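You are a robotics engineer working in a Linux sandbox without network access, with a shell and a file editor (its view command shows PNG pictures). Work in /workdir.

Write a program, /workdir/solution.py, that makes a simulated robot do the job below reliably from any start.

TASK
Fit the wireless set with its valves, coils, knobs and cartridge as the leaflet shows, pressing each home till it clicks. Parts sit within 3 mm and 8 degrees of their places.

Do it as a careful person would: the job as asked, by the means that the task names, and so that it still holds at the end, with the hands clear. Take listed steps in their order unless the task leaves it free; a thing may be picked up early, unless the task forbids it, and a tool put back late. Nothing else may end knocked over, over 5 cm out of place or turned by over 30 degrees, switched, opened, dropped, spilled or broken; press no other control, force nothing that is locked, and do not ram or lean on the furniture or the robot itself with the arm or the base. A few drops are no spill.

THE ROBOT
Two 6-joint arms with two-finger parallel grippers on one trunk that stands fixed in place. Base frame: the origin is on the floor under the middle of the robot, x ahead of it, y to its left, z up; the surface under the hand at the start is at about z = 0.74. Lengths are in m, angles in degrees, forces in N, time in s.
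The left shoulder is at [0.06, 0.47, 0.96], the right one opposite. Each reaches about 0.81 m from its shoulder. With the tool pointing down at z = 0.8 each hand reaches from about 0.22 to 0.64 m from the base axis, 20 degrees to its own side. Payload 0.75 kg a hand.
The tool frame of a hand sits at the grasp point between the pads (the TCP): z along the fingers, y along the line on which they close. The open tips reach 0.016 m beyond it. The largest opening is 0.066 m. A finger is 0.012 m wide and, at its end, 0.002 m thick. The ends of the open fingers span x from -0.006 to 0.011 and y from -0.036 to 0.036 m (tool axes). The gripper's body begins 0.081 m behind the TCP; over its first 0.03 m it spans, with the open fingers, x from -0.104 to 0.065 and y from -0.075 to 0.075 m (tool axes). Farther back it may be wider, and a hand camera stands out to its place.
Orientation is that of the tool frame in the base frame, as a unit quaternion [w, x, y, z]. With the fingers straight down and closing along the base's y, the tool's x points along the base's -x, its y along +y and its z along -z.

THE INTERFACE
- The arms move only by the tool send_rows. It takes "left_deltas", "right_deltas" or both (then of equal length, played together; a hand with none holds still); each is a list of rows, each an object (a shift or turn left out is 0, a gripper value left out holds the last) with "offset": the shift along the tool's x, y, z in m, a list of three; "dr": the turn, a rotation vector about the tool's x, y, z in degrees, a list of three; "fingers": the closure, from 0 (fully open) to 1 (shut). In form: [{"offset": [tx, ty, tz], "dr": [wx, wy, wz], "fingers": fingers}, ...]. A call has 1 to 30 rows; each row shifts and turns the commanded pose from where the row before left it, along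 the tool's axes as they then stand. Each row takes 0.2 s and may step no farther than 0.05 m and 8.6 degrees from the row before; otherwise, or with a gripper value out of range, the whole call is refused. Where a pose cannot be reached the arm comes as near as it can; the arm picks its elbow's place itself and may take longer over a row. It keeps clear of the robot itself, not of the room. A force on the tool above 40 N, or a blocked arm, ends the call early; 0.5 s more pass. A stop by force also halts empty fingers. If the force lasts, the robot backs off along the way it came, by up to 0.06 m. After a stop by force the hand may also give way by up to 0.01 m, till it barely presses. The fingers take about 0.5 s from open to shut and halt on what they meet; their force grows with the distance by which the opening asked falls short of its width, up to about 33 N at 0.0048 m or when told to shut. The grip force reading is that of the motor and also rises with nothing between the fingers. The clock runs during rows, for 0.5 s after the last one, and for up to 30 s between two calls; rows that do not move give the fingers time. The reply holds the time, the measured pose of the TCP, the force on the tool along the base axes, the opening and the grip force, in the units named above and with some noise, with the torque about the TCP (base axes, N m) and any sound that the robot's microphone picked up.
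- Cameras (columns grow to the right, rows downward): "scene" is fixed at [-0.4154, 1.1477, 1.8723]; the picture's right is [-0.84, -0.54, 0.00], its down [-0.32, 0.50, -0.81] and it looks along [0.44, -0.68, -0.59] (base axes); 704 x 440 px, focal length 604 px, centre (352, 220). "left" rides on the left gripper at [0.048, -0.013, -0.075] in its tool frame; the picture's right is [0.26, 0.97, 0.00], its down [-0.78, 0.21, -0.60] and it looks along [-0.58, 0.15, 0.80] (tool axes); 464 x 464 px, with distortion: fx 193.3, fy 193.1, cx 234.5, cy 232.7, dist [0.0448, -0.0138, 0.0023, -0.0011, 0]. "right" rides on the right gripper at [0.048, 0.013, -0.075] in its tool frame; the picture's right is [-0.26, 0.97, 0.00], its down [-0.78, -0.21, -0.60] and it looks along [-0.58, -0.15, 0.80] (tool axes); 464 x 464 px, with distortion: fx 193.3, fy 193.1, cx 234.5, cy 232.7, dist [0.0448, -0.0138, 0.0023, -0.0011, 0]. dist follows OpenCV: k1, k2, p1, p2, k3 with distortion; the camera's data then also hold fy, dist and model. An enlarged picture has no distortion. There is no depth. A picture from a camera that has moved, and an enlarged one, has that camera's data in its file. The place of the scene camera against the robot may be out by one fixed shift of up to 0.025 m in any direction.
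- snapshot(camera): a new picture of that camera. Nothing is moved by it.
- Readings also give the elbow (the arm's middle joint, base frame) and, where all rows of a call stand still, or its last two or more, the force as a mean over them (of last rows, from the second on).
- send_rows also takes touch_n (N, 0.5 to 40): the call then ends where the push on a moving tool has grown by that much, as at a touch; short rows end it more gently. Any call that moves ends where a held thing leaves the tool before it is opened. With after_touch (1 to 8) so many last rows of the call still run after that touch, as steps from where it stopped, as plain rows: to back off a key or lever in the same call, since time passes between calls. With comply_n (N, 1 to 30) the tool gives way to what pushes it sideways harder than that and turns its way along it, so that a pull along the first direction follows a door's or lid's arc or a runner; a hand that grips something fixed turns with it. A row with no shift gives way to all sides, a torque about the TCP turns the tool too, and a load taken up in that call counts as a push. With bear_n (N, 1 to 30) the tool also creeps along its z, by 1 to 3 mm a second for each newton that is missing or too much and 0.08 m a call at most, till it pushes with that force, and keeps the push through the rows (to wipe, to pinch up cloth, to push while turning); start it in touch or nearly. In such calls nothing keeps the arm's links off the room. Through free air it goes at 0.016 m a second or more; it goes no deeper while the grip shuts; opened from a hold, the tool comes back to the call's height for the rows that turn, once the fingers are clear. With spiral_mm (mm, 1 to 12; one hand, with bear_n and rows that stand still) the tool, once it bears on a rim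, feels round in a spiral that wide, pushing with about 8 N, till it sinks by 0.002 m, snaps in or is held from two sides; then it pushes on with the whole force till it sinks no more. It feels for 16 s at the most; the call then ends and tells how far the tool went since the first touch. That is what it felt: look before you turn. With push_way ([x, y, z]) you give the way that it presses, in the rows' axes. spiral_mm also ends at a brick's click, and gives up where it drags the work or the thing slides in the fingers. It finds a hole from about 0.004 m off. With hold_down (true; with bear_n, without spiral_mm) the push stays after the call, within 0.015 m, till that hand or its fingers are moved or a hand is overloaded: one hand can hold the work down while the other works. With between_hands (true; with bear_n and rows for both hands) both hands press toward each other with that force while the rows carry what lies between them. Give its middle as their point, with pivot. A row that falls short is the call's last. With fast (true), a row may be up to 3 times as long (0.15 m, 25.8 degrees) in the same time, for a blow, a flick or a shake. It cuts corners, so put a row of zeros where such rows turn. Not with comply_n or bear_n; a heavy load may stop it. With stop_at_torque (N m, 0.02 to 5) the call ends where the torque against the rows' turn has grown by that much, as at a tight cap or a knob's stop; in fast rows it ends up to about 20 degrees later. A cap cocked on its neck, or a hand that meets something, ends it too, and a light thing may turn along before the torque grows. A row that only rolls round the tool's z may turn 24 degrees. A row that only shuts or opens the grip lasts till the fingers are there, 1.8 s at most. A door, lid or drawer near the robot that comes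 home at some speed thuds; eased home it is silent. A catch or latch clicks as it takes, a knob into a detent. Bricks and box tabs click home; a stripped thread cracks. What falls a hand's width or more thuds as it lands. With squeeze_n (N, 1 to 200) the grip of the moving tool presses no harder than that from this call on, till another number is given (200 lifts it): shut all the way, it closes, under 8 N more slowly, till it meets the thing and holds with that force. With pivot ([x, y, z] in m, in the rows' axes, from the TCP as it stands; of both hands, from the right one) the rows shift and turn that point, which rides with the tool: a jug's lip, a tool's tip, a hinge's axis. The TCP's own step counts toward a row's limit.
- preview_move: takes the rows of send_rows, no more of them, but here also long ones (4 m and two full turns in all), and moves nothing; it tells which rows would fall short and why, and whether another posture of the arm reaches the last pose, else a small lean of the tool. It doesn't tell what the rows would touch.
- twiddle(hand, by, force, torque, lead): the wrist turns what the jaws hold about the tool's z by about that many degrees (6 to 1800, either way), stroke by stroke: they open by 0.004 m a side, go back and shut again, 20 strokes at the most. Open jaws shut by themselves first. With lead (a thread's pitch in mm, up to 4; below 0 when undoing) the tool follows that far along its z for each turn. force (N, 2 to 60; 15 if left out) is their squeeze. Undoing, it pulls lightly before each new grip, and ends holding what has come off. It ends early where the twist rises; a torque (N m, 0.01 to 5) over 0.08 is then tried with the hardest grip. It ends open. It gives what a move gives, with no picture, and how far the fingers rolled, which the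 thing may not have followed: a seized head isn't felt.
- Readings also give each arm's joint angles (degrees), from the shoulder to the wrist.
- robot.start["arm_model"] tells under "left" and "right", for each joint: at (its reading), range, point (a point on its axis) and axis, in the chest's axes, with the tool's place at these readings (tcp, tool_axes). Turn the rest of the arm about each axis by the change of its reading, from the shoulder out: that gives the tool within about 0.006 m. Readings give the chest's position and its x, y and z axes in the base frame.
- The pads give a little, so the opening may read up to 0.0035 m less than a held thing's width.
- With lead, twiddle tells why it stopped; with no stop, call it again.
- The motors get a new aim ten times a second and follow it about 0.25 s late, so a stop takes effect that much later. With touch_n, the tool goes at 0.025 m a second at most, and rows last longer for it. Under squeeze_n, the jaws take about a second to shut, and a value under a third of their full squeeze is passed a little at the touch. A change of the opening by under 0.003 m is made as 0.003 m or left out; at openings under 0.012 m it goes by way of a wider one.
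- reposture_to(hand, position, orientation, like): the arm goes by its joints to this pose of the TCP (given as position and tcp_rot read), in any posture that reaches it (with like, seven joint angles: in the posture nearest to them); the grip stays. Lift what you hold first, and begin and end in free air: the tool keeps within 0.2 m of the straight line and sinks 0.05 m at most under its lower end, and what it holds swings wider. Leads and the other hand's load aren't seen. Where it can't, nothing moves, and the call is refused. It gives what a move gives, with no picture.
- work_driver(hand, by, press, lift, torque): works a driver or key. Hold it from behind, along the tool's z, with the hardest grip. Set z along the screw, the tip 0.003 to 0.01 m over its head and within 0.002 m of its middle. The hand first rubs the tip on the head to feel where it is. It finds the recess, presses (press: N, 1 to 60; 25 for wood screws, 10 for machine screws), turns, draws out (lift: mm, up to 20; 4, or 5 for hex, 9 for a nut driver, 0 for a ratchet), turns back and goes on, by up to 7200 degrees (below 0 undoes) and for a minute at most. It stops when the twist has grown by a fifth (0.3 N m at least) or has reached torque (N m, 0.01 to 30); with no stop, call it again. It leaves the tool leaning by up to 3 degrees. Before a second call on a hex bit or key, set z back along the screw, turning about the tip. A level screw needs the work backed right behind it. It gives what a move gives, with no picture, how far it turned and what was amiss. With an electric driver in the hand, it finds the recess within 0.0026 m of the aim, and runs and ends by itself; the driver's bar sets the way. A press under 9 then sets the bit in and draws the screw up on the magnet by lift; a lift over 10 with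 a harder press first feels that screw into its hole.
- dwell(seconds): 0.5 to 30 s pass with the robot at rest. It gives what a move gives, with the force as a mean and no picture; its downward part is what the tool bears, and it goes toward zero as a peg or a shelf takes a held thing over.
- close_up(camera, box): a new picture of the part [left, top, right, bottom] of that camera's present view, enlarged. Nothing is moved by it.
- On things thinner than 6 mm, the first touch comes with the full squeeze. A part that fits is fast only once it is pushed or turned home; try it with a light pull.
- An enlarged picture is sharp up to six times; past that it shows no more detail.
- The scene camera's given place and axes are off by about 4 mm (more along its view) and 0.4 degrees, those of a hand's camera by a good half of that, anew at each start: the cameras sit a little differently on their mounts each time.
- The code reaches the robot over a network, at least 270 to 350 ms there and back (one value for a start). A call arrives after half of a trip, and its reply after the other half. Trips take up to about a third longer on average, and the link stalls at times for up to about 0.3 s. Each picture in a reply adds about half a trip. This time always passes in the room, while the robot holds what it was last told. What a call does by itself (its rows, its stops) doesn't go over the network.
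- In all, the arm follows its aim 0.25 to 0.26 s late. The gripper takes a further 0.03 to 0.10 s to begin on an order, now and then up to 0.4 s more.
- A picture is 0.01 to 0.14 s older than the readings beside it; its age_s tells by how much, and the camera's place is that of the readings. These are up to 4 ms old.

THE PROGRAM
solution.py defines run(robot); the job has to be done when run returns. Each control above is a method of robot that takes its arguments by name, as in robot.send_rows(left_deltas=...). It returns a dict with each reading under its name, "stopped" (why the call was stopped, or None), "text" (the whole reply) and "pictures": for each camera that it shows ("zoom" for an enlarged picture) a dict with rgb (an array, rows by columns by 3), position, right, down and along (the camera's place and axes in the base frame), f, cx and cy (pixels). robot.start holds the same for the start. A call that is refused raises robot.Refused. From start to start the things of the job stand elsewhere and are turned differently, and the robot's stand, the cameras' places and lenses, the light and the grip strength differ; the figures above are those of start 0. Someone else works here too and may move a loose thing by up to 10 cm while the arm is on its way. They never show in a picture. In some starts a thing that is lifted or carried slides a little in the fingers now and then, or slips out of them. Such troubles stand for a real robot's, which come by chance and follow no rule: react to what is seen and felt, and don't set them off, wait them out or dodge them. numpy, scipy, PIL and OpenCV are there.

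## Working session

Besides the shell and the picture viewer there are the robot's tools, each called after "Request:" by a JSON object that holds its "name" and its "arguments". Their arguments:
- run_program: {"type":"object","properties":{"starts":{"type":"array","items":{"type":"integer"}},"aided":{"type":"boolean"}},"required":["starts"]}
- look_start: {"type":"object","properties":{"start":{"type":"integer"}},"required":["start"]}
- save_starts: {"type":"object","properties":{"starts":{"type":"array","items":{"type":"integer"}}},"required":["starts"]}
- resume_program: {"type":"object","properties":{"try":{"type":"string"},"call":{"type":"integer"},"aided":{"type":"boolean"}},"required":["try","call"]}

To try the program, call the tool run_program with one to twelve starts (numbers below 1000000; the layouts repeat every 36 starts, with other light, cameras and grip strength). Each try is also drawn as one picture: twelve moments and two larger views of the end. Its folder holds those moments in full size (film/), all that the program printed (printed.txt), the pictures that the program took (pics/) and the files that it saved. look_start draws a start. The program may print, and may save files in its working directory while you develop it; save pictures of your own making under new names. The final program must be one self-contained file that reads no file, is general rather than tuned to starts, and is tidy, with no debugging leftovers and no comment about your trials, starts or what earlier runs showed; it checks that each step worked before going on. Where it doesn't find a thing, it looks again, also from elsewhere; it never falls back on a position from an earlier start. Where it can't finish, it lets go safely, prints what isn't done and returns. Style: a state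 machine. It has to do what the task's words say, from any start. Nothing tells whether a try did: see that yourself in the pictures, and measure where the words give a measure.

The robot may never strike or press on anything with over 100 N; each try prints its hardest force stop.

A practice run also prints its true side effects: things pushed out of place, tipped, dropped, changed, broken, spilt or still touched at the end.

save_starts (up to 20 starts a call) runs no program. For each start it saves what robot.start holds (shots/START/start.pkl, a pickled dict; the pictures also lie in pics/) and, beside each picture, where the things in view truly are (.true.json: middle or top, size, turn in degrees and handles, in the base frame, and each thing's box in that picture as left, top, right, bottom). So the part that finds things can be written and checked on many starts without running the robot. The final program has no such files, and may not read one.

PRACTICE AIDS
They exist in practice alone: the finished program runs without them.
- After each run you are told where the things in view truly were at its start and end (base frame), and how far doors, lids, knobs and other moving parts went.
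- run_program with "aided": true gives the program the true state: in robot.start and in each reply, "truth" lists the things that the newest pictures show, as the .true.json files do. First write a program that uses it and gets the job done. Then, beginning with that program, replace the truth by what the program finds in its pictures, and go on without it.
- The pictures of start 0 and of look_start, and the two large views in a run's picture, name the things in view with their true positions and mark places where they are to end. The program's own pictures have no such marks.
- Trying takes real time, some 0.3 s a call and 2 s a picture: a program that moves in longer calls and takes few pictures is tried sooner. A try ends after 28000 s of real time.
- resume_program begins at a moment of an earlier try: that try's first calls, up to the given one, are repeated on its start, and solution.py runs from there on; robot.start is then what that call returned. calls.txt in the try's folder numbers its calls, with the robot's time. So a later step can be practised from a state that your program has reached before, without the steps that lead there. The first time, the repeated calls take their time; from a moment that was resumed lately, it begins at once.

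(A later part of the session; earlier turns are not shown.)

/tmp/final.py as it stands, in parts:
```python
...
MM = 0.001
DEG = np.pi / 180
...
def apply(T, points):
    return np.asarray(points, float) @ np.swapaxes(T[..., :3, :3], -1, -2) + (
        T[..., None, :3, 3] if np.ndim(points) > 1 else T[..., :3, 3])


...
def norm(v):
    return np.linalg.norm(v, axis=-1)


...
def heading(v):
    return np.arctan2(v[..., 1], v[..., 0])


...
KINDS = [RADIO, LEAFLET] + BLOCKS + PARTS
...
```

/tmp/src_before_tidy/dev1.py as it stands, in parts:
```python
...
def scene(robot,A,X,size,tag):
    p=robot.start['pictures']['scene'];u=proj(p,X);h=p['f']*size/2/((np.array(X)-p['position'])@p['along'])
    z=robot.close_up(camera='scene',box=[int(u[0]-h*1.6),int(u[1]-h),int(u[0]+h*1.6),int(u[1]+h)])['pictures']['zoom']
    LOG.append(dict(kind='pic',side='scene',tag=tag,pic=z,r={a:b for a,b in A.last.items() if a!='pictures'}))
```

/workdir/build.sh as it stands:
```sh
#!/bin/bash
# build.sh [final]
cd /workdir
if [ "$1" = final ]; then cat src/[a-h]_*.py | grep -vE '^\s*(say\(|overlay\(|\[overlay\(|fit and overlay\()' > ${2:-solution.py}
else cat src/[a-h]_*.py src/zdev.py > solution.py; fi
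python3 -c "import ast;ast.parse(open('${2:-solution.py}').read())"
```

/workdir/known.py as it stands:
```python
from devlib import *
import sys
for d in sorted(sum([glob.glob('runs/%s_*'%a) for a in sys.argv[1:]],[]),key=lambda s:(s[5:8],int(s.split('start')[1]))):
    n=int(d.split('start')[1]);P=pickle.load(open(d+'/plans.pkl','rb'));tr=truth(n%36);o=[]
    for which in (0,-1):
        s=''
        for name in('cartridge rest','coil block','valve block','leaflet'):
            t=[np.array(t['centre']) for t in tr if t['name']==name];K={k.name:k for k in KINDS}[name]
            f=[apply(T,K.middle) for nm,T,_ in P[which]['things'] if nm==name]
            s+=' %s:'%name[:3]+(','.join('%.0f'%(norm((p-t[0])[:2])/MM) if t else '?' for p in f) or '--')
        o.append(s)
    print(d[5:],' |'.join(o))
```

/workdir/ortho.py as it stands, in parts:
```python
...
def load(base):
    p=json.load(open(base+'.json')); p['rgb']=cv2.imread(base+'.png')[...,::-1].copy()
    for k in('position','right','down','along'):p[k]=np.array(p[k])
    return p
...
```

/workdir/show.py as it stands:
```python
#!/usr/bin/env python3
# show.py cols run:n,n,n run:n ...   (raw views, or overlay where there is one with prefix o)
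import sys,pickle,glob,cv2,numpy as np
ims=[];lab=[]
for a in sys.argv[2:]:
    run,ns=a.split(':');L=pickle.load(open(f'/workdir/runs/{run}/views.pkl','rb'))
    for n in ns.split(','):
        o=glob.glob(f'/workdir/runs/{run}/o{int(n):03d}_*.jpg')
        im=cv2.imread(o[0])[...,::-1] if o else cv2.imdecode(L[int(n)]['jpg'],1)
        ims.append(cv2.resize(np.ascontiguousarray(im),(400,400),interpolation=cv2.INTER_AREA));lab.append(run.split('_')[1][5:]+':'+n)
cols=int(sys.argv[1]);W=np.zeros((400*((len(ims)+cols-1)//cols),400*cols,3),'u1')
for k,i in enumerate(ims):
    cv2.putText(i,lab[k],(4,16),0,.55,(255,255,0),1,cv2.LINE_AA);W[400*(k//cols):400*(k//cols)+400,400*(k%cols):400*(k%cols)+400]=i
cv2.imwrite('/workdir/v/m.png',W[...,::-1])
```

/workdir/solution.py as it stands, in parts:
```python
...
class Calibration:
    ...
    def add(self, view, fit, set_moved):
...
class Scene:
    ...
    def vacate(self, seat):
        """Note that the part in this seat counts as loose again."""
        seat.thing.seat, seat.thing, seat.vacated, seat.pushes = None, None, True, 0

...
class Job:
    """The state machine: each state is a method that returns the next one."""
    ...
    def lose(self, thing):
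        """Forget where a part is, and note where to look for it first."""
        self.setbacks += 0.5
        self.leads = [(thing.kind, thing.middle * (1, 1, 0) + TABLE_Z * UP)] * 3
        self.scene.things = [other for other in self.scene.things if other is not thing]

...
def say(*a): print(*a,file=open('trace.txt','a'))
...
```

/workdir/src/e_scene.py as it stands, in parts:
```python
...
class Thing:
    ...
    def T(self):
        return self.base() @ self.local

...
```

Request:
{"name": "run_program", "arguments": {"starts": [45,53,54,55,56,57,58,59]}}

```text
start 45: the program ran to its end; ended at 1287 s after 853 calls; force stops 0; side effects: none; picture: runs/045_start45/film.png
truly, at the start (base frame, m): wireless set middle [0.44, -0.146, 0.782], turned -90.0 degrees; radio valve middle [0.635, -0.613, 0.758], turned -69.0 degrees; radio valve middle [0.604, -0.151, 0.758], turned -42.0 degrees; radio valve middle [0.386, -0.593, 0.758], turned 95.0 degrees; red coil middle [0.369, 0.278, 0.749], turned 77.0 degrees; green coil middle [0.29, 0.122, 0.749], turned -120.0 degrees; tuning knob middle [0.249, -0.107, 0.751], turned 55.0 degrees; tuning knob middle [0.604, 0.001, 0.751], turned 169.0 degrees; yellow cartridge middle [0.616, -0.249, 0.746], turned 142.0 degrees; coil block middle [0.495, 0.164, 0.752], turned -90.0 degrees; cartridge rest middle [0.38, -0.446, 0.746], turned -90.0 degrees; valve block middle [0.562, -0.491, 0.752], turned -85.0 degrees; leaflet middle [0.766, -0.144, 0.873], turned -91.0 degrees
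truly, at the end (base frame, m): wireless set middle [0.44, -0.146, 0.782], turned -90.0 degrees; radio valve middle [0.491, -0.276, 0.857], turned 180.0 degrees; radio valve middle [0.49, -0.126, 0.857], turned 180.0 degrees; radio valve middle [0.49, -0.201, 0.857], turned -90.0 degrees; red coil middle [0.485, 0.006, 0.847], turned 90.0 degrees; green coil middle [0.485, -0.043, 0.847], turned 91.0 degrees; tuning knob middle [0.395, -0.251, 0.821], turned -29.0 degrees; tuning knob middle [0.395, -0.041, 0.821], turned 134.0 degrees; yellow cartridge middle [0.395, -0.147, 0.816], turned 90.0 degrees; cartridge rest middle [0.38, -0.446, 0.746], turned -90.0 degrees

start 53: the program ran to its end; ended at 1062 s after 782 calls; force stops 0; side effects: none; picture: runs/045_start53/film.png
truly, at the start (base frame, m): wireless set middle [0.469, -0.156, 0.782], turned -93.0 degrees; radio valve middle [0.428, -0.679, 0.758], turned -84.0 degrees; radio valve middle [0.305, -0.31, 0.758], turned 14.0 degrees; radio valve middle [0.527, -0.644, 0.758], turned -99.0 degrees; red coil middle [0.319, -0.145, 0.749], turned -36.0 degrees; green coil middle [0.404, 0.227, 0.749], turned 80.0 degrees; tuning knob middle [0.244, 0.093, 0.751], turned 90.0 degrees; tuning knob middle [0.39, 0.151, 0.751], turned -26.0 degrees; yellow cartridge middle [0.642, -0.283, 0.746], turned 74.0 degrees; cartridge rest middle [0.38, -0.446, 0.746], turned -90.0 degrees; coil block middle [0.495, 0.164, 0.752], turned -90.0 degrees; valve block middle [0.481, -0.524, 0.752], turned -88.0 degrees; leaflet middle [0.737, -0.013, 0.873], turned -94.0 degrees
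truly, at the end (base frame, m): wireless set middle [0.469, -0.156, 0.782], turned -93.0 degrees; radio valve middle [0.52, -0.137, 0.857], turned 177.0 degrees; radio valve middle [0.513, -0.287, 0.857], turned -93.0 degrees; radio valve middle [0.517, -0.214, 0.857], turned 177.0 degrees; red coil middle [0.521, -0.006, 0.847], turned -93.0 degrees; green coil middle [0.518, -0.055, 0.847], turned -92.0 degrees; tuning knob middle [0.419, -0.259, 0.821], turned -1.0 degrees; tuning knob middle [0.429, -0.049, 0.821], turned -92.0 degrees; yellow cartridge middle [0.424, -0.154, 0.816], turned -93.0 degrees; cartridge rest middle [0.38, -0.446, 0.746], turned -90.0 degrees

start 54: the program ran to its end; ended at 1405 s after 962 calls; force stops 0; side effects: none; picture: runs/045_start54/film.png
truly, at the start (base frame, m): wireless set middle [0.373, -0.07, 0.782], turned -90.0 degrees; radio valve middle [0.492, -0.564, 0.758], turned 177.0 degrees; radio valve middle [0.261, -0.409, 0.758], turned 110.0 degrees; radio valve middle [0.384, -0.577, 0.758], turned -146.0 degrees; red coil middle [0.539, -0.136, 0.749], turned 102.0 degrees; green coil middle [0.529, 0.224, 0.749], turned 27.0 degrees; tuning knob middle [0.328, 0.253, 0.751], turned -176.0 degrees; tuning knob middle [0.406, 0.371, 0.751], turned -2.0 degrees; yellow cartridge middle [0.616, -0.365, 0.746], turned -147.0 degrees; cartridge rest middle [0.331, -0.396, 0.746], turned -91.0 degrees; valve block middle [0.427, -0.458, 0.752], turned -82.0 degrees; coil block middle [0.445, 0.214, 0.752], turned -90.0 degrees; leaflet middle [0.702, -0.073, 0.873], turned -91.0 degrees
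truly, at the end (base frame, m): wireless set middle [0.373, -0.07, 0.782], turned -90.0 degrees; radio valve middle [0.423, -0.2, 0.857], turned -180.0 degrees; radio valve middle [0.423, -0.05, 0.857], turned 180.0 degrees; radio valve middle [0.422, -0.123, 0.858], turned 0.0 degrees; red coil middle [0.418, 0.082, 0.847], turned -90.0 degrees; green coil middle [0.418, 0.033, 0.847], turned 90.0 degrees; tuning knob middle [0.328, 0.035, 0.821], turned 100.0 degrees; tuning knob middle [0.328, -0.175, 0.821], turned -157.0 degrees; yellow cartridge middle [0.328, -0.07, 0.816], turned 90.0 degrees; cartridge rest middle [0.331, -0.396, 0.746], turned -91.0 degrees; valve block middle [0.442, -0.454, 0.752], turned -76.0 degrees; coil block middle [0.445, 0.214, 0.752], turned -90.0 degrees

start 55: the program ran to its end; ended at 1138 s after 818 calls; force stops 0; side effects: none; picture: runs/045_start55/film.png
truly, at the start (base frame, m): wireless set middle [0.44, -0.046, 0.782], turned -90.0 degrees; radio valve middle [0.602, -0.254, 0.758], turned -35.0 degrees; radio valve middle [0.4, -0.453, 0.757], turned 152.0 degrees; radio valve middle [0.591, -0.452, 0.758], turned -56.0 degrees; red coil middle [0.347, 0.32, 0.749], turned -138.0 degrees; green coil middle [0.604, 0.368, 0.749], turned -33.0 degrees; tuning knob middle [0.263, 0.171, 0.751], turned 147.0 degrees; tuning knob middle [0.489, 0.452, 0.751], turned 177.0 degrees; yellow cartridge middle [0.453, -0.546, 0.746], turned -25.0 degrees; cartridge rest middle [0.38, -0.346, 0.746], turned -90.0 degrees; valve block middle [0.49, -0.381, 0.752], turned -90.0 degrees; coil block middle [0.586, 0.274, 0.752], turned -61.0 degrees
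truly, at the end (base frame, m): wireless set middle [0.44, -0.046, 0.782], turned -90.0 degrees; radio valve middle [0.49, -0.101, 0.857], turned -90.0 degrees; radio valve middle [0.49, -0.179, 0.858], turned 180.0 degrees; radio valve middle [0.49, -0.026, 0.857], turned 180.0 degrees; red coil middle [0.485, 0.106, 0.847], turned 90.0 degrees; green coil middle [0.485, 0.057, 0.847], turned 89.0 degrees; tuning knob middle [0.395, 0.059, 0.821], turned 75.0 degrees; tuning knob middle [0.395, -0.151, 0.821], turned 61.0 degrees; yellow cartridge middle [0.395, -0.046, 0.816], turned -90.0 degrees; cartridge rest middle [0.38, -0.346, 0.746], turned -90.0 degrees; valve block middle [0.49, -0.381, 0.752], turned -90.0 degrees

start 56: the program ran to its end; ended at 1512 s after 1062 calls; force stops 0; side effects: none; picture: runs/045_start56/film.png
truly, at the start (base frame, m): wireless set middle [0.402, -0.089, 0.782], turned -91.0 degrees; radio valve middle [0.26, -0.372, 0.758], turned -73.0 degrees; radio valve middle [0.548, -0.341, 0.758], turned -2.0 degrees; radio valve middle [0.4, -0.498, 0.758], turned 161.0 degrees; red coil middle [0.442, 0.312, 0.749], turned -81.0 degrees; green coil middle [0.244, -0.006, 0.749], turned -81.0 degrees; tuning knob middle [0.208, 0.103, 0.751], turned 4.0 degrees; tuning knob middle [0.227, 0.267, 0.751], turned 27.0 degrees; yellow cartridge middle [0.258, -0.495, 0.746], turned 47.0 degrees; coil block middle [0.389, 0.235, 0.752], turned -79.0 degrees; cartridge rest middle [0.33, -0.396, 0.746], turned -90.0 degrees; leaflet middle [0.665, -0.034, 0.873], turned -97.0 degrees; valve block middle [0.479, -0.446, 0.752], turned -83.0 degrees
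truly, at the end (base frame, m): wireless set middle [0.402, -0.089, 0.782], turned -91.0 degrees; radio valve middle [0.449, -0.219, 0.857], turned 180.0 degrees; radio valve middle [0.451, -0.144, 0.857], turned 179.0 degrees; radio valve middle [0.452, -0.069, 0.857], turned 179.0 degrees; red coil middle [0.448, 0.063, 0.847], turned 89.0 degrees; green coil middle [0.448, 0.014, 0.847], turned 90.0 degrees; tuning knob middle [0.356, -0.193, 0.821], turned 109.0 degrees; tuning knob middle [0.358, 0.017, 0.821], turned -70.0 degrees; yellow cartridge middle [0.357, -0.089, 0.816], turned -91.0 degrees; cartridge rest middle [0.33, -0.396, 0.746], turned -90.0 degrees; coil block middle [0.388, 0.235, 0.752], turned -78.0 degrees

start 57: the program ran to its end; ended at 1193 s after 820 calls; force stops 0; side effects: none; picture: runs/045_start57/film.png
truly, at the start (base frame, m): wireless set middle [0.409, -0.101, 0.782], turned 83.0 degrees; radio valve middle [0.359, -0.454, 0.758], turned 90.0 degrees; radio valve middle [0.481, -0.416, 0.758], turned -161.0 degrees; radio valve middle [0.603, -0.298, 0.758], turned -127.0 degrees; red coil middle [0.471, 0.389, 0.749], turned 36.0 degrees; green coil middle [0.366, 0.177, 0.749], turned 164.0 degrees; tuning knob middle [0.421, 0.323, 0.751], turned 6.0 degrees; tuning knob middle [0.641, 0.043, 0.751], turned 137.0 degrees; yellow cartridge middle [0.694, -0.395, 0.746], turned 168.0 degrees; coil block middle [0.545, 0.214, 0.752], turned -90.0 degrees; cartridge rest middle [0.43, -0.396, 0.746], turned -90.0 degrees
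truly, at the end (base frame, m): wireless set middle [0.409, -0.101, 0.782], turned 83.0 degrees; radio valve middle [0.367, -0.04, 0.857], turned 173.0 degrees; radio valve middle [0.376, 0.034, 0.857], turned 173.0 degrees; radio valve middle [0.357, -0.114, 0.857], turned 173.0 degrees; red coil middle [0.345, -0.246, 0.847], turned 83.0 degrees; green coil middle [0.352, -0.197, 0.847], turned 84.0 degrees; tuning knob middle [0.467, -0.002, 0.821], turned -87.0 degrees; tuning knob middle [0.441, -0.211, 0.821], turned -148.0 degrees; yellow cartridge middle [0.454, -0.105, 0.816], turned 83.0 degrees; cartridge rest middle [0.43, -0.396, 0.746], turned -90.0 degrees

start 58: the program ran to its end; ended at 1038 s after 746 calls; force stops 0; side effects: none; picture: runs/045_start58/film.png
truly, at the start (base frame, m): wireless set middle [0.423, -0.082, 0.782], turned 0.0 degrees; radio valve middle [0.503, -0.366, 0.758], turned 152.0 degrees; radio valve middle [0.658, -0.428, 0.757], turned -52.0 degrees; radio valve middle [0.318, -0.407, 0.758], turned 69.0 degrees; red coil middle [0.287, 0.323, 0.749], turned -89.0 degrees; green coil middle [0.341, 0.214, 0.749], turned 40.0 degrees; tuning knob middle [0.464, 0.098, 0.751], turned -35.0 degrees; tuning knob middle [0.377, 0.357, 0.751], turned -81.0 degrees; yellow cartridge middle [0.547, -0.216, 0.746], turned -176.0 degrees; cartridge rest middle [0.38, -0.346, 0.746], turned -90.0 degrees; valve block middle [0.563, -0.397, 0.752], turned -92.0 degrees; coil block middle [0.495, 0.264, 0.752], turned -90.0 degrees
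truly, at the end (base frame, m): wireless set middle [0.423, -0.082, 0.782], turned 0.0 degrees; radio valve middle [0.553, -0.032, 0.857], turned 180.0 degrees; radio valve middle [0.478, -0.032, 0.857], turned -90.0 degrees; red coil middle [0.271, -0.037, 0.847], turned 178.0 degrees; green coil middle [0.32, -0.037, 0.847], turned -180.0 degrees; tuning knob middle [0.318, -0.127, 0.821], turned -115.0 degrees; tuning knob middle [0.528, -0.127, 0.821], turned -45.0 degrees; yellow cartridge middle [0.423, -0.127, 0.817], turned 0.0 degrees; cartridge rest middle [0.38, -0.346, 0.746], turned -90.0 degrees

start 59: the program ran to its end; ended at 1267 s after 852 calls; force stops 0; side effects: none; picture: runs/045_start59/film.png
truly, at the start (base frame, m): wireless set middle [0.459, -0.055, 0.782], turned 84.0 degrees; radio valve middle [0.318, -0.306, 0.758], turned 118.0 degrees; radio valve middle [0.318, -0.375, 0.758], turned 175.0 degrees; radio valve middle [0.704, -0.456, 0.758], turned -41.0 degrees; red coil middle [0.489, 0.395, 0.749], turned -139.0 degrees; green coil middle [0.561, 0.374, 0.749], turned -3.0 degrees; tuning knob middle [0.303, 0.23, 0.751], turned -83.0 degrees; tuning knob middle [0.344, 0.333, 0.751], turned 130.0 degrees; cartridge rest middle [0.38, -0.346, 0.746], turned -90.0 degrees; valve block middle [0.49, -0.381, 0.752], turned -90.0 degrees; coil block middle [0.495, 0.264, 0.752], turned -90.0 degrees; leaflet middle [0.731, -0.106, 0.873], turned -96.0 degrees
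truly, at the end (base frame, m): wireless set middle [0.459, -0.055, 0.782], turned 84.0 degrees; radio valve middle [0.422, 0.079, 0.857], turned 174.0 degrees; radio valve middle [0.407, -0.071, 0.857], turned 174.0 degrees; radio valve middle [0.415, 0.004, 0.857], turned 174.0 degrees; red coil middle [0.398, -0.202, 0.847], turned 83.0 degrees; green coil middle [0.403, -0.153, 0.847], turned 84.0 degrees; tuning knob middle [0.493, -0.164, 0.821], turned 159.0 degrees; tuning knob middle [0.514, 0.045, 0.821], turned -111.0 degrees; yellow cartridge middle [0.503, -0.061, 0.816], turned 84.0 degrees; cartridge rest middle [0.38, -0.346, 0.746], turned -90.0 degrees; valve block middle [0.49, -0.381, 0.752], turned -90.0 degrees; coil block middle [0.495, 0.264, 0.752], turned -90.0 degrees
```

```bash
cd /workdir && cp solution.py v/solution_045.py && ./sm.py 045 | cut -c1-330; python3 known.py 045; cat runs/045_*/printed.txt | head
```

```text
045_start45  Cre* ~Kl~S >Klep* Krep×4* Glep* Rleep* Vrepp* Vreepp*S×12 Vreepp* I(z4.4 m0.51)(z3.3 m0.51)(z2.2 m0.47) cpu207 | 
045_start53  Cree* Klepp* Kr Kreppp* >Rr_ Rreep* >Gl_ Greepp* Vreep* Vrepp*(z2.6 m0.25) Vreep* I(z1.8 m0.48) cpu131 | 
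045_start54  Cre* Kl Kl Klepp* Kleppp* Glep* >Rr_ Rrep* >Vr_ >Vr_ >Vr_ Vrepeepp* Vr !right arm was stopped:  10 (right hand): held thing left tool; command!S Vr !right arm was stopped:  5 (right hand): held thing left tool; commande!S Vreppeeppp* Vrepp* I(z3.2 m0.55) cpu190 | 
045_start55  Crep* KlS Kl Klepp* KlS Klep*(z-0. m0.48) >Gl >Gl_ Glepp* Rlep* Vreepp* Vr !right arm was stopped:  8 (right hand): held thing left tool; commande!S Vreepp*(z3.1 m0.56) Vreppp* I cpu142 | 
045_start56  Crepp* Klep* Klep* >Gl_ Glep* >Rl_ Rlep* >Vr_ Vrepp* Vrep* Vreepepepeepepepeepepep_ Vrepp* I cpu172 | 
045_start57  Crep*(z3.2 m0.50) >Kl_ Klep* Kreppp*(z-0.3 m0.48) Rle×7p* Glep* Vrep* Vreepp*(z3.5 m0.53) >Vr_ Vreepp* I(z-0.7 m0.47)(z3.2 m0.52) cpu146 | 
045_start58  Cr Cre* >Kl_ Klep* Krepp* Glep* Rlep* ~Vr~S Vreep* Vreppp* Vreeppepp* I cpu128 | 
045_start59  Crepppep×5(z4.1 m0.75 no)P(z4. m0.70 no) >Kl_ Klep* KrS Kreppp* >Rl_ Rle* Glee* Vreep* Vrepp* Vreepp* I cpu132 | 
045_start45  car:1 coi:2 val:3 lea:? | car:3 coi:26 val:4 lea:?
045_start53  car:10 coi:12 val:12 lea:14 | car:10 coi:12 val:6 lea:14
045_start54  car:6 coi:10 val:7 lea:10 | car:3 coi:9 val:9 lea:9
045_start55  car:7 coi:9 val:8 lea:13 | car:7 coi:9 val:8 lea:13
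045_start56  car:4 coi:2 val:3 lea:3 | car:3 coi:2 val:3 lea:3
045_start57  car:7 coi:10 val:? lea:? | car:8 coi:10 val:? lea:?
045_start58  car:5 coi:5 val:? lea:? | car:6 coi:4 val:? lea:?
045_start59  car:8 coi:16 val:9 lea:9 | car:9 coi:16 val:10 lea:10
```

```bash
cd /workdir && grep -n "measure.*coil block\|^STATE" runs/045_start45/trace.txt | grep -B1 "coil block" | grep -v "^--" | cut -c1-100 | head -40; cat known.py | head -30
```

```text
6:STATE survey t=5
9:  measure 3 coil block [494.5 158.2 752.5] merit 1.00 
10:  measure 4 coil block [722.8  10.4 753.4] merit 0.50 
23:STATE survey t=9
25:  measure 16 coil block [486.  220.4 760. ] merit 0.25 
34:STATE survey t=22
36:  measure 24 coil block [481.2  87.3 752.1] merit 0.00 
44:STATE survey t=31
47:  measure 32 coil block [207.8  10.7 752.6] merit 0.00 
56:STATE survey t=44
60:  measure 42 coil block [493.1 112.2 761.2] merit 0.50 
70:STATE survey t=54
73:  measure 52 coil block [ 562.8 -526.3  744.4] merit 0.63 
74:  measure 53 coil block [ 557.9 -460.5  744.2] merit 0.73 
85:STATE survey t=67
87:  measure 63 coil block [ 563.4 -458.8  745.5] merit 0.78 
88:  measure 64 coil block [ 544.5 -403.5  756.7] merit 0.41 
137:STATE survey t=113
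140:  measure 78 coil block [498.8 205.1 751.7] merit 0.57 
161:STATE approach t=118
163:  measure 85 coil block [ 612.  -214.3  753.9] merit 0.02 
164:  measure 86 coil block [ 601.9 -282.9  752. ] merit 0.00 
219:STATE search t=229
222:  measure 111 coil block [492.4 121.6 751.4] merit 0.22 known
237:STATE approach t=243
240:  measure 125 coil block [561.6 -31.2 753.5] merit 0.04 
296:STATE approach t=348
298:  measure 155 coil block [211.9  52.  752.1] merit 0.12 
299:  measure 156 coil block [ 216.2 -143.5  752.6] merit 0.02 
365:STATE approach t=451
367:  measure 187 coil block [479.1 187.4 756.1] merit 0.72 known
368:  measure 188 coil block [464.1 113.3 750.2] merit 0.13 known
425:STATE approach t=541
427:  measure 213 coil block [476.4 238.8 755.6] merit 0.15 
428:  measure 214 coil block [475.4 128.5 753.4] merit 0.04 known
561:STATE approach t=743
563:  measure 275 coil block [ 604.7 -588.4  753.8] merit 0.07 
564:  measure 276 coil block [ 302.2 -758.9  757.4] merit 0.29 
674:STATE search t=920
676:  measure 340 coil block [ 592.3 -424.3  753. ] merit 0.22 
from devlib import *
import sys
for d in sorted(sum([glob.glob('runs/%s_*'%a) for a in sys.argv[1:]],[]),key=lambda s:(s[5:8],int(s.split('start')[1]))):
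    n=int(d.split('start')[1]);P=pickle.load(open(d+'/plans.pkl','rb'));tr=truth(n%36);o=[]
    for which in (0,-1):
        s=''
        for name in('cartridge rest','coil block','valve block','leaflet'):
            t=[np.array(t['centre']) for t in tr if t['name']==name];K={k.name:k for k in KINDS}[name]
            f=[apply(T,K.middle) for nm,T,_ in P[which]['things'] if nm==name]
            s+=' %s:'%name[:3]+(','.join('%.0f'%(norm((p-t[0])[:2])/MM) if t else '?' for p in f) or '--')
        o.append(s)
    print(d[5:],' |'.join(o))
```

```bash
cd /workdir && grep -A12 "^bounds" runs/045_start45/trace.txt | grep "coil block" | tail -2; ./show.py 3 045_start45:3,187,186
```

```text
   coil block [496.2 166.2 752.5] 1.00 
   coil block [496.7 163.4 751.8] 1.00 
```

View /workdir/v/m.png

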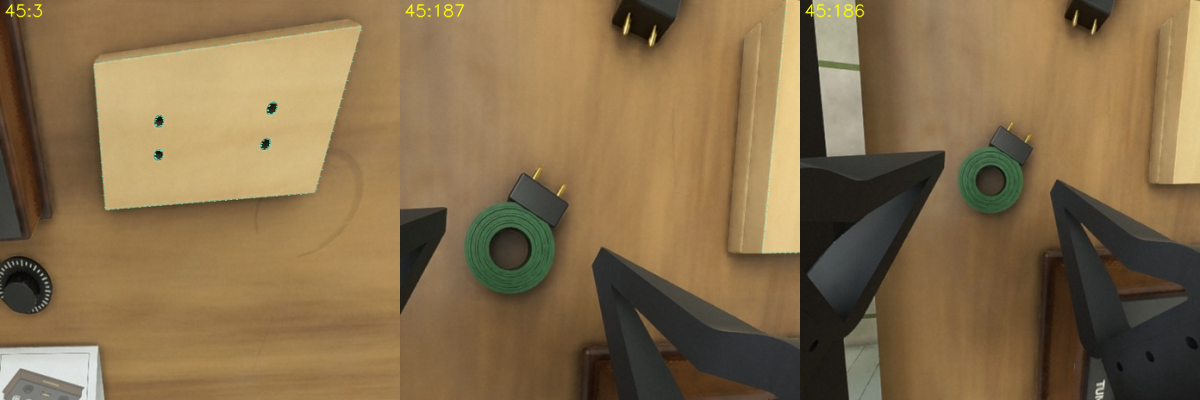

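```bash
cd /workdir && python3 - <<'EOF'
from devlib import *
np.set_printoptions(precision=1,suppress=True,linewidth=150)
K={k.name:k for k in KINDS}['coil block']
P=pickle.load(open('runs/045_start45/plans.pkl','rb'))
last=None
for i,p in enumerate(P):
    f=[np.r_[apply(T,K.middle)/MM,heading(T[:3,0])/DEG] for nm,T,_ in p['things'] if nm=='coil block']
    if last is None or norm(f[0]-last)>2: print(i,f,p['arms'][0][0][:6]/DEG)
    last=f[0]
print(K.size,K.enough)
EOF
grep -n "planner" runs/045_start45/trace.txt | head -12 | tr '\n' ' '; sed -n 219,226p runs/045_start45/trace.txt | cut -c1-120;  sed -n 365,371p runs/045_start45/trace.txt | cut -c1-120
```

```text
0 [array([496.7, 163.4, 751.8,  89.6])] [ 0.1 -0.1  0.2 -0.3  0.  -3.4]
15 [array([486. , 188.1, 752.5,  91.9])] [ 0.1 -0.2  0.5 -0.3 -0.1 -3.3]
0.17183714266711955 150
159:  planner 0 171:  planner 1 211:  planner 2 235:  planner 3 250:  planner 4 294:  planner 5 306:  planner 6 363:  planner 7 375:  planner 8 423:  planner 9 436:  planner 10 493:  planner 11 STATE search t=229
   arrived [-2.6 -0.7 -5. ]
  calib 109 right 0.92 387 [ 0.   1.5 -1.1  0.4  0.2  0.1] [-1.7 -0.3  0.2  3.5  1.2 -1.  -1.3  0.6 -0.   0.   0.   0. ]
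  measure 111 coil block [492.4 121.6 751.4] merit 0.22 known
  measure 112 valve block [484.1 217.8 751. ] merit 0.47 
  measure 113 valve block [488.1 112.4 754.5] merit 0.19 
  measure 114 cartridge rest [453.6 268.3 742.8] merit 0.04 
  measure 115 cartridge rest [468.2 284.1 740.1] merit 0.20 
STATE approach t=451
   arrived [ 1.1  0.2 -5.5]
  measure 187 coil block [479.1 187.4 756.1] merit 0.72 known
  measure 188 coil block [464.1 113.3 750.2] merit 0.13 known
  measure 189 valve block [472.4 217.3 756.7] merit 0.70 
  measure 190 valve block [477.4 121.1 755.5] merit 0.35 
  measure 191 cartridge rest [476.2 249.8 747.6] merit 0.30 
```

```bash
cd /workdir && grep -n "planner 1[345]" runs/045_start45/trace.txt; awk 'NR>=655 && NR<=830' runs/045_start45/trace.txt | grep -n "coil block\|planner" | cut -c1-110
```

```text
559:  planner 13
575:  planner 14
769:  planner 15
22:  measure 340 coil block [ 592.3 -424.3  753. ] merit 0.22 
23:  measure 341 coil block [ 560.7 -461.9  748.8] merit 0.87 
30:  measure 346 coil block [518.6 222.1 753.2] merit 0.07 
31:  measure 347 coil block [470.6 265.3 752.6] merit 0.00 
42:  measure 356 coil block [ 214.4 -758.1  756.7] merit 0.12 
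43:  measure 357 coil block [ 605.8 -603.3  751.7] merit 0.02 
57:  measure 369 coil block [454.1 151.8 752.3] merit 0.34 known
58:  measure 370 coil block [488.2 188.2 751.5] merit 1.00 known
67:  measure 377 coil block [ 556.3 -456.9  739.9] merit 0.73 
68:  measure 378 coil block [ 550.7 -390.2  741.2] merit 0.24 
73:  measure 381 coil block [486.  188.1 752.3] merit 1.00 known
74:  measure 382 coil block [482.1 258.1 755.3] merit 0.34 
81:  measure 387 coil block [ 552.8 -462.8  751.5] merit 0.76 
82:  measure 388 coil block [ 557.7 -525.9  751.2] merit 0.53 
98:  measure 402 coil block [481.5 256.9 753.4] merit 0.25 
105:  measure 407 coil block [ 553.3 -483.4  752.5] merit 0.44 
106:  measure 408 coil block [ 601.9 -554.1  754.3] merit 0.30 
115:  planner 15
119:  measure 417 coil block [ 526.1 -557.5  750.4] merit 0.11 
120:  measure 418 coil block [ 544.6 -623.2  751.7] merit 0.00 
128:  planner 16
```

```bash
cd /workdir && cat > src/x5.py <<'EOF'
DONE=set()
_let_go=Job.let_go
def let_go(self):
    nxt=_let_go(self);seat=self.move.seat;thing=seat.thing
    if seat.kind not in DONE:
        DONE.add(seat.kind);self.scene.vacate(seat);seat.proud=True;self.lose(thing);say('FORGOT',seat.kind.name)
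    return nxt
Job.let_go=let_go
EOF
./build.sh && cat src/x5.py >> solution.py
```

```text
(no output)
```

Request:
{"name": "run_program", "arguments": {"starts": [46,52]}}

```text
start 46: the program ran to its end; ended at 1610 s after 1095 calls; force stops 0; side effects: none; picture: runs/046_start46/film.png
truly, at the start (base frame, m): wireless set middle [0.39, -0.096, 0.782], turned -90.0 degrees; radio valve middle [0.365, -0.532, 0.758], turned -164.0 degrees; radio valve middle [0.493, -0.368, 0.758], turned -118.0 degrees; radio valve middle [0.255, -0.326, 0.758], turned -11.0 degrees; red coil middle [0.499, 0.196, 0.749], turned -155.0 degrees; green coil middle [0.239, 0.011, 0.749], turned 59.0 degrees; tuning knob middle [0.55, -0.071, 0.751], turned -174.0 degrees; tuning knob middle [0.282, 0.206, 0.751], turned -160.0 degrees; yellow cartridge middle [0.348, -0.462, 0.746], turned 45.0 degrees; coil block middle [0.415, 0.246, 0.752], turned -88.0 degrees; cartridge rest middle [0.33, -0.396, 0.746], turned -90.0 degrees; valve block middle [0.428, -0.429, 0.752], turned -80.0 degrees; leaflet middle [0.71, -0.136, 0.873], turned -88.0 degrees
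truly, at the end (base frame, m): wireless set middle [0.39, -0.096, 0.782], turned -90.0 degrees; radio valve middle [0.44, -0.226, 0.857], turned 90.0 degrees; radio valve middle [0.441, -0.076, 0.857], turned 0.0 degrees; radio valve middle [0.44, -0.151, 0.857], turned 180.0 degrees; red coil middle [0.435, 0.056, 0.847], turned 90.0 degrees; green coil middle [0.435, 0.007, 0.847], turned 91.0 degrees; tuning knob middle [0.345, -0.201, 0.821], turned 89.0 degrees; tuning knob middle [0.345, 0.009, 0.821], turned 120.0 degrees; yellow cartridge middle [0.345, -0.097, 0.816], turned -90.0 degrees; cartridge rest middle [0.33, -0.396, 0.746], turned -90.0 degrees; coil block middle [0.415, 0.246, 0.752], turned -88.0 degrees; valve block middle [0.428, -0.429, 0.752], turned -80.0 degrees

start 52: the program ran to its end; ended at 1305 s after 850 calls; force stops 0; side effects: none; picture: runs/046_start52/film.png
truly, at the start (base frame, m): wireless set middle [0.42, -0.016, 0.782], turned 4.0 degrees; radio valve middle [0.287, -0.33, 0.758], turned -120.0 degrees; radio valve middle [0.407, -0.445, 0.758], turned 3.0 degrees; radio valve middle [0.582, -0.484, 0.758], turned -1.0 degrees; red coil middle [0.476, 0.296, 0.749], turned -118.0 degrees; green coil middle [0.65, 0.325, 0.749], turned -56.0 degrees; tuning knob middle [0.33, 0.196, 0.751], turned -18.0 degrees; tuning knob middle [0.249, 0.31, 0.751], turned 6.0 degrees; yellow cartridge middle [0.546, -0.388, 0.746], turned 65.0 degrees; coil block middle [0.549, 0.277, 0.752], turned -128.0 degrees; cartridge rest middle [0.38, -0.346, 0.746], turned -90.0 degrees; valve block middle [0.47, -0.379, 0.752], turned -90.0 degrees
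truly, at the end (base frame, m): wireless set middle [0.42, -0.016, 0.782], turned 4.0 degrees; radio valve middle [0.472, 0.037, 0.857], turned -176.0 degrees; radio valve middle [0.397, 0.033, 0.857], turned -86.0 degrees; radio valve middle [0.547, 0.041, 0.858], turned -176.0 degrees; red coil middle [0.265, 0.018, 0.847], turned -177.0 degrees; green coil middle [0.314, 0.022, 0.847], turned -176.0 degrees; tuning knob middle [0.528, -0.054, 0.821], turned 30.0 degrees; tuning knob middle [0.319, -0.068, 0.821], turned 89.0 degrees; yellow cartridge middle [0.423, -0.061, 0.816], turned -176.0 degrees; cartridge rest middle [0.38, -0.346, 0.746], turned -90.0 degrees; valve block middle [0.47, -0.379, 0.752], turned -90.0 degrees
```

```bash
cd /workdir && cp v/solution_045.py solution.py; ./sm.py 046 | cut -c1-420; for s in 46 52; do grep -h "FORGOT\|seated?\|heard: pop" runs/046_start$s/trace.txt | cut -c1-100; cat runs/046_start$s/printed.txt; done
```

```text
046_start46  Crep*SP(z3.3 m0.73) Kr Kreeppp*SSSP Klepp* >Gl_ Glep*SP Rl_ Rlepp*SP >Vr_ >Vr_ Vreepp*S[pop] Vreeeppp* Vreep* Vreepepp* I(z3.2 m0.50)(z3.3 m0.49) cpu230 | 
046_start52  Crep*SSP(z3.6 m0.50) Klepp*SSSP Klep* >Gl_ Glepp*SP >Rl_ Rlep*SSP Vrep*(z3.7 m0.49)SP(z3.2 m0.74) Vrepp*(z1.4 m0.24) Vreepp* I !set is not where it was!L I cpu196 | 
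FORGOT cartridge
  seated? 138 cartridge [ 2.9 -1.   0.4  0.3 -0.7  0.6] merit 0.63
FORGOT knob
  seated? 187 knob [ 5.7 -0.2  2.3 -5.4  3.6  8.7] merit 0.34
  seated? 194 knob [-3.2  0.4  1.3 -0.4 -1.3  1.9] merit 0.55
  seated? 207 knob [-0.6  0.9  1.7 -0.  -0.2 -0.8] merit 0.81
FORGOT green coil
  seated? 282 green coil [ 1.   0.   0.6 -0.1 -0.5  1.2] merit 0.88
FORGOT red coil
  seated? 333 red coil [ 1.5 -0.8  1.  -0.4 -0.5  0.4] merit 0.82
FORGOT valve
  reply ['heard: pop']
  seated? 409 valve [ -8.4   9.8  16.5  -1.4  -3.7 -36.1] merit 0.11
FORGOT cartridge
  seated? 119 cartridge [-0.9  0.2 -0.3  0.3 -0.3 -0.1] merit 0.51
  seated? 128 cartridge [-0.4  2.1  1.5  0.2 -1.3  2.1] merit 0.81
FORGOT knob
  seated? 160 knob [ 1.4 -0.3 -4.6 -2.7  2.6 -4.1] merit 0.25
  seated? 165 knob [ 0.8  4.5  2.8 -0.8  0.7 -1.9] merit 0.56
  seated? 171 knob [-0.1 -0.9 -0.3  0.1 -0.1  5.7] merit 0.84
FORGOT green coil
  seated? 248 green coil [ 0.4 -1.1  1.5  1.5 -0.1  0.1] merit 0.87
FORGOT red coil
  seated? 295 red coil [ 0.9 -2.8  1.6 -0.1 -0.5 -1. ] merit 0.50
  seated? 299 red coil [ 0.7  0.7  2.4 -1.4 -0.2 -0.4] merit 0.93
FORGOT valve
  seated? 338 valve [-2.6 -3.1  0.9  2.8  1.2 -0.2] merit 0.71
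```

Request:
{"name": "run_program", "arguments": {"starts": [60,61,62,63,64,66,67,68]}}

```text
start 60: the program ran to its end; ended at 1187 s after 816 calls; force stops 0; side effects: none; picture: runs/047_start60/film.png
truly, at the start (base frame, m): wireless set middle [0.442, -0.029, 0.782], turned 88.0 degrees; radio valve middle [0.377, -0.347, 0.765], turned -178.0 degrees; radio valve middle [0.666, -0.362, 0.758], turned 1.0 degrees; radio valve middle [0.326, -0.408, 0.758], turned 156.0 degrees; red coil middle [0.392, 0.229, 0.749], turned 112.0 degrees; green coil middle [0.591, 0.323, 0.749], turned -8.0 degrees; tuning knob middle [0.254, 0.286, 0.751], turned 169.0 degrees; tuning knob middle [0.363, 0.375, 0.751], turned -83.0 degrees; yellow cartridge middle [0.284, -0.101, 0.746], turned 113.0 degrees; coil block middle [0.51, 0.286, 0.752], turned -79.0 degrees; cartridge rest middle [0.395, -0.361, 0.746], turned -123.0 degrees
truly, at the end (base frame, m): wireless set middle [0.442, -0.029, 0.782], turned 88.0 degrees; radio valve middle [0.397, 0.104, 0.857], turned -92.0 degrees; radio valve middle [0.392, -0.048, 0.857], turned -2.0 degrees; radio valve middle [0.393, 0.027, 0.857], turned 178.0 degrees; red coil middle [0.39, -0.179, 0.847], turned 87.0 degrees; green coil middle [0.392, -0.13, 0.847], turned 88.0 degrees; tuning knob middle [0.491, 0.074, 0.821], turned -92.0 degrees; tuning knob middle [0.482, -0.136, 0.821], turned -3.0 degrees; yellow cartridge middle [0.487, -0.033, 0.816], turned -92.0 degrees; cartridge rest middle [0.396, -0.361, 0.746], turned -123.0 degrees

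start 61: the program ran to its end; ended at 1146 s after 784 calls; force stops 0; side effects: none; picture: runs/047_start61/film.png
truly, at the start (base frame, m): wireless set middle [0.429, -0.141, 0.782], turned -92.0 degrees; radio valve middle [0.394, -0.519, 0.758], turned -110.0 degrees; radio valve middle [0.287, -0.405, 0.758], turned 169.0 degrees; radio valve middle [0.586, -0.331, 0.758], turned -157.0 degrees; red coil middle [0.576, -0.091, 0.749], turned -46.0 degrees; green coil middle [0.356, 0.296, 0.749], turned -61.0 degrees; tuning knob middle [0.611, 0.111, 0.751], turned 66.0 degrees; tuning knob middle [0.31, 0.175, 0.751], turned 157.0 degrees; yellow cartridge middle [0.399, -0.397, 0.746], turned -165.0 degrees; coil block middle [0.495, 0.164, 0.752], turned -90.0 degrees; cartridge rest middle [0.38, -0.446, 0.746], turned -90.0 degrees; valve block middle [0.49, -0.481, 0.752], turned -90.0 degrees
truly, at the end (base frame, m): wireless set middle [0.429, -0.141, 0.782], turned -92.0 degrees; radio valve middle [0.473, -0.274, 0.858], turned 88.0 degrees; radio valve middle [0.477, -0.197, 0.857], turned -92.0 degrees; radio valve middle [0.479, -0.122, 0.857], turned 178.0 degrees; red coil middle [0.478, 0.01, 0.847], turned 88.0 degrees; green coil middle [0.477, -0.039, 0.847], turned 89.0 degrees; tuning knob middle [0.38, -0.244, 0.821], turned -12.0 degrees; tuning knob middle [0.387, -0.034, 0.821], turned -81.0 degrees; yellow cartridge middle [0.384, -0.139, 0.816], turned -92.0 degrees; cartridge rest middle [0.38, -0.446, 0.746], turned -90.0 degrees

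start 62: the program ran to its end; ended at 1162 s after 812 calls; force stops 0; side effects: none; picture: runs/047_start62/film.png
truly, at the start (base frame, m): wireless set middle [0.473, -0.079, 0.782], turned -91.0 degrees; radio valve middle [0.633, -0.555, 0.758], turned -2.0 degrees; radio valve middle [0.378, -0.359, 0.759], turned -39.0 degrees; radio valve middle [0.429, -0.528, 0.758], turned -113.0 degrees; red coil middle [0.567, 0.327, 0.749], turned 148.0 degrees; green coil middle [0.656, 0.243, 0.749], turned 33.0 degrees; tuning knob middle [0.462, 0.193, 0.751], turned 58.0 degrees; tuning knob middle [0.298, 0.202, 0.751], turned 0.0 degrees; yellow cartridge middle [0.666, -0.356, 0.746], turned 41.0 degrees; cartridge rest middle [0.433, -0.398, 0.746], turned -91.0 degrees; coil block middle [0.564, 0.222, 0.752], turned -95.0 degrees; leaflet middle [0.743, -0.094, 0.873], turned -97.0 degrees; valve block middle [0.556, -0.478, 0.752], turned -90.0 degrees
truly, at the end (base frame, m): wireless set middle [0.473, -0.079, 0.782], turned -91.0 degrees; radio valve middle [0.522, -0.135, 0.857], turned 179.0 degrees; radio valve middle [0.52, -0.21, 0.857], turned 179.0 degrees; radio valve middle [0.522, -0.06, 0.857], turned 179.0 degrees; red coil middle [0.52, 0.072, 0.847], turned 88.0 degrees; green coil middle [0.52, 0.023, 0.847], turned 88.0 degrees; tuning knob middle [0.43, 0.027, 0.821], turned -31.0 degrees; tuning knob middle [0.426, -0.183, 0.821], turned -99.0 degrees; yellow cartridge middle [0.428, -0.078, 0.816], turned 89.0 degrees; cartridge rest middle [0.433, -0.399, 0.746], turned -91.0 degrees

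start 63: the program ran to its end; ended at 996 s after 711 calls; force stops 0; side effects: none; picture: runs/047_start63/film.png
truly, at the start (base frame, m): wireless set middle [0.39, -0.046, 0.782], turned -90.0 degrees; radio valve middle [0.563, -0.262, 0.758], turned -57.0 degrees; radio valve middle [0.369, -0.368, 0.758], turned 17.0 degrees; radio valve middle [0.407, -0.54, 0.758], turned 84.0 degrees; red coil middle [0.232, 0.001, 0.749], turned -118.0 degrees; green coil middle [0.304, 0.407, 0.749], turned 71.0 degrees; tuning knob middle [0.229, 0.184, 0.751], turned -106.0 degrees; tuning knob middle [0.316, 0.34, 0.751], turned -72.0 degrees; yellow cartridge middle [0.34, -0.427, 0.746], turned -23.0 degrees; coil block middle [0.445, 0.264, 0.752], turned -90.0 degrees; cartridge rest middle [0.33, -0.346, 0.746], turned -90.0 degrees; valve block middle [0.426, -0.381, 0.752], turned -93.0 degrees; leaflet middle [0.703, -0.013, 0.873], turned -89.0 degrees
truly, at the end (base frame, m): wireless set middle [0.39, -0.046, 0.782], turned -90.0 degrees; radio valve middle [0.44, -0.101, 0.857], turned 0.0 degrees; radio valve middle [0.44, -0.176, 0.857], turned 90.0 degrees; radio valve middle [0.44, -0.026, 0.857], turned 180.0 degrees; red coil middle [0.435, 0.106, 0.847], turned 89.0 degrees; green coil middle [0.435, 0.057, 0.847], turned 89.0 degrees; tuning knob middle [0.345, 0.059, 0.821], turned 150.0 degrees; tuning knob middle [0.345, -0.151, 0.821], turned 164.0 degrees; yellow cartridge middle [0.345, -0.045, 0.816], turned 90.0 degrees; cartridge rest middle [0.33, -0.346, 0.746], turned -90.0 degrees; valve block middle [0.43, -0.381, 0.752], turned -92.0 degrees; coil block middle [0.445, 0.264, 0.752], turned -90.0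 degrees

start 64: the program ran to its end; ended at 1536 s after 1092 calls; force stops 0; side effects: none; picture: runs/047_start64/film.png
truly, at the start (base frame, m): wireless set middle [0.471, -0.133, 0.782], turned -95.0 degrees; radio valve middle [0.325, -0.499, 0.758], turned 165.0 degrees; radio valve middle [0.303, -0.411, 0.758], turned 106.0 degrees; radio valve middle [0.358, -0.57, 0.757], turned -123.0 degrees; red coil middle [0.594, 0.103, 0.749], turned 139.0 degrees; green coil middle [0.591, 0.253, 0.749], turned 2.0 degrees; tuning knob middle [0.277, 0.269, 0.751], turned -62.0 degrees; tuning knob middle [0.316, 0.157, 0.751], turned 88.0 degrees; yellow cartridge middle [0.296, -0.208, 0.746], turned -95.0 degrees; coil block middle [0.491, 0.164, 0.752], turned -95.0 degrees; cartridge rest middle [0.38, -0.446, 0.746], turned -90.0 degrees; leaflet middle [0.711, -0.229, 0.873], turned -89.0 degrees; valve block middle [0.49, -0.481, 0.752], turned -90.0 degrees
truly, at the end (base frame, m): wireless set middle [0.471, -0.134, 0.782], turned -95.0 degrees; radio valve middle [0.516, -0.193, 0.857], turned -95.0 degrees; radio valve middle [0.51, -0.265, 0.858], turned -95.0 degrees; radio valve middle [0.522, -0.118, 0.857], turned -5.0 degrees; red coil middle [0.529, 0.014, 0.847], turned -96.0 degrees; green coil middle [0.525, -0.035, 0.847], turned 85.0 degrees; tuning knob middle [0.435, -0.025, 0.821], turned 130.0 degrees; tuning knob middle [0.417, -0.234, 0.821], turned -35.0 degrees; yellow cartridge middle [0.426, -0.13, 0.816], turned 85.0 degrees; cartridge rest middle [0.38, -0.446, 0.746], turned -90.0 degrees

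start 66: the program ran to its end; ended at 1070 s after 783 calls; force stops 0; side effects: none; picture: runs/047_start66/film.png
truly, at the start (base frame, m): wireless set middle [0.445, -0.074, 0.782], turned -91.0 degrees; radio valve middle [0.385, -0.37, 0.758], turned 155.0 degrees; radio valve middle [0.555, -0.306, 0.758], turned 36.0 degrees; radio valve middle [0.275, -0.439, 0.758], turned -177.0 degrees; red coil middle [0.572, 0.276, 0.749], turned -144.0 degrees; green coil middle [0.514, 0.364, 0.749], turned 104.0 degrees; tuning knob middle [0.347, 0.231, 0.751], turned -141.0 degrees; tuning knob middle [0.251, -0.106, 0.751], turned -22.0 degrees; yellow cartridge middle [0.402, -0.538, 0.746], turned 71.0 degrees; valve block middle [0.491, -0.409, 0.752], turned -91.0 degrees; cartridge rest middle [0.33, -0.396, 0.746], turned -90.0 degrees; coil block middle [0.48, 0.25, 0.752], turned -111.0 degrees; leaflet middle [0.682, -0.018, 0.873], turned -91.0 degrees
truly, at the end (base frame, m): wireless set middle [0.445, -0.074, 0.782], turned -91.0 degrees; radio valve middle [0.494, -0.205, 0.857], turned -1.0 degrees; radio valve middle [0.496, -0.055, 0.857], turned 89.0 degrees; radio valve middle [0.495, -0.129, 0.857], turned 179.0 degrees; red coil middle [0.492, 0.078, 0.847], turned 90.0 degrees; green coil middle [0.492, 0.029, 0.847], turned 89.0 degrees; tuning knob middle [0.402, 0.032, 0.821], turned 150.0 degrees; tuning knob middle [0.399, -0.178, 0.821], turned -121.0 degrees; yellow cartridge middle [0.4, -0.074, 0.816], turned 89.0 degrees; cartridge rest middle [0.33, -0.396, 0.746], turned -90.0 degrees; coil block middle [0.48, 0.25, 0.752], turned -111.0 degrees; valve block middle [0.491, -0.409, 0.752],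 turned -91.0 degrees

start 67: the program ran to its end; ended at 1165 s after 843 calls; force stops 0; side effects: none; picture: runs/047_start67/film.png
truly, at the start (base frame, m): wireless set middle [0.418, -0.053, 0.782], turned -96.0 degrees; radio valve middle [0.368, -0.419, 0.758], turned 177.0 degrees; radio valve middle [0.447, -0.571, 0.758], turned 80.0 degrees; radio valve middle [0.335, -0.495, 0.758], turned 126.0 degrees; red coil middle [0.423, 0.359, 0.749], turned -108.0 degrees; green coil middle [0.342, 0.379, 0.749], turned -102.0 degrees; tuning knob middle [0.217, 0.199, 0.751], turned 42.0 degrees; tuning knob middle [0.309, 0.292, 0.751], turned 23.0 degrees; yellow cartridge middle [0.217, -0.342, 0.746], turned 23.0 degrees; cartridge rest middle [0.33, -0.346, 0.746], turned -90.0 degrees; leaflet middle [0.696, 0.018, 0.873], turned -95.0 degrees; valve block middle [0.434, -0.434, 0.752], turned -96.0 degrees; coil block middle [0.511, 0.34, 0.752], turned -69.0 degrees
truly, at the end (base frame, m): wireless set middle [0.418, -0.053, 0.782], turned -96.0 degrees; radio valve middle [0.453, -0.188, 0.857], turned 174.0 degrees; radio valve middle [0.47, -0.039, 0.857], turned -96.0 degrees; radio valve middle [0.461, -0.114, 0.857], turned 174.0 degrees; red coil middle [0.479, 0.093, 0.847], turned 83.0 degrees; green coil middle [0.474, 0.044, 0.847], turned 85.0 degrees; tuning knob middle [0.362, -0.153, 0.821], turned 129.0 degrees; tuning knob middle [0.384, 0.056, 0.821], turned -67.0 degrees; yellow cartridge middle [0.373, -0.05, 0.816], turned -96.0 degrees; cartridge rest middle [0.33, -0.346, 0.746], turned -90.0 degrees; valve block middle [0.434, -0.434, 0.752], turned -96.0 degrees; coil block middle [0.511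, 0.34, 0.752], turned -69.0 degrees

start 68: the program ran to its end; ended at 1242 s after 847 calls; force stops 0; side effects: none; picture: runs/047_start68/film.png
truly, at the start (base frame, m): wireless set middle [0.442, -0.027, 0.782], turned -90.0 degrees; radio valve middle [0.592, -0.113, 0.758], turned -13.0 degrees; radio valve middle [0.279, -0.234, 0.758], turned -169.0 degrees; radio valve middle [0.439, -0.242, 0.758], turned 127.0 degrees; red coil middle [0.383, 0.26, 0.749], turned 161.0 degrees; green coil middle [0.471, 0.35, 0.749], turned 175.0 degrees; tuning knob middle [0.264, -0.026, 0.751], turned -112.0 degrees; tuning knob middle [0.602, 0.053, 0.751], turned 13.0 degrees; yellow cartridge middle [0.309, -0.336, 0.746], turned -101.0 degrees; cartridge rest middle [0.38, -0.346, 0.746], turned -90.0 degrees; valve block middle [0.493, -0.362, 0.752], turned -90.0 degrees; coil block middle [0.578, 0.278, 0.752], turned -63.0 degrees
truly, at the end (base frame, m): wireless set middle [0.442, -0.027, 0.782], turned -90.0 degrees; radio valve middle [0.492, -0.157, 0.857], turned -180.0 degrees; radio valve middle [0.492, -0.006, 0.857], turned -180.0 degrees; radio valve middle [0.492, -0.082, 0.857], turned -180.0 degrees; red coil middle [0.487, 0.125, 0.847], turned 89.0 degrees; green coil middle [0.487, 0.076, 0.847], turned 90.0 degrees; tuning knob middle [0.397, -0.132, 0.821], turned 164.0 degrees; tuning knob middle [0.397, 0.078, 0.821], turned -80.0 degrees; yellow cartridge middle [0.397, -0.026, 0.816], turned 90.0 degrees; cartridge rest middle [0.38, -0.346, 0.746], turned -90.0 degrees
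```

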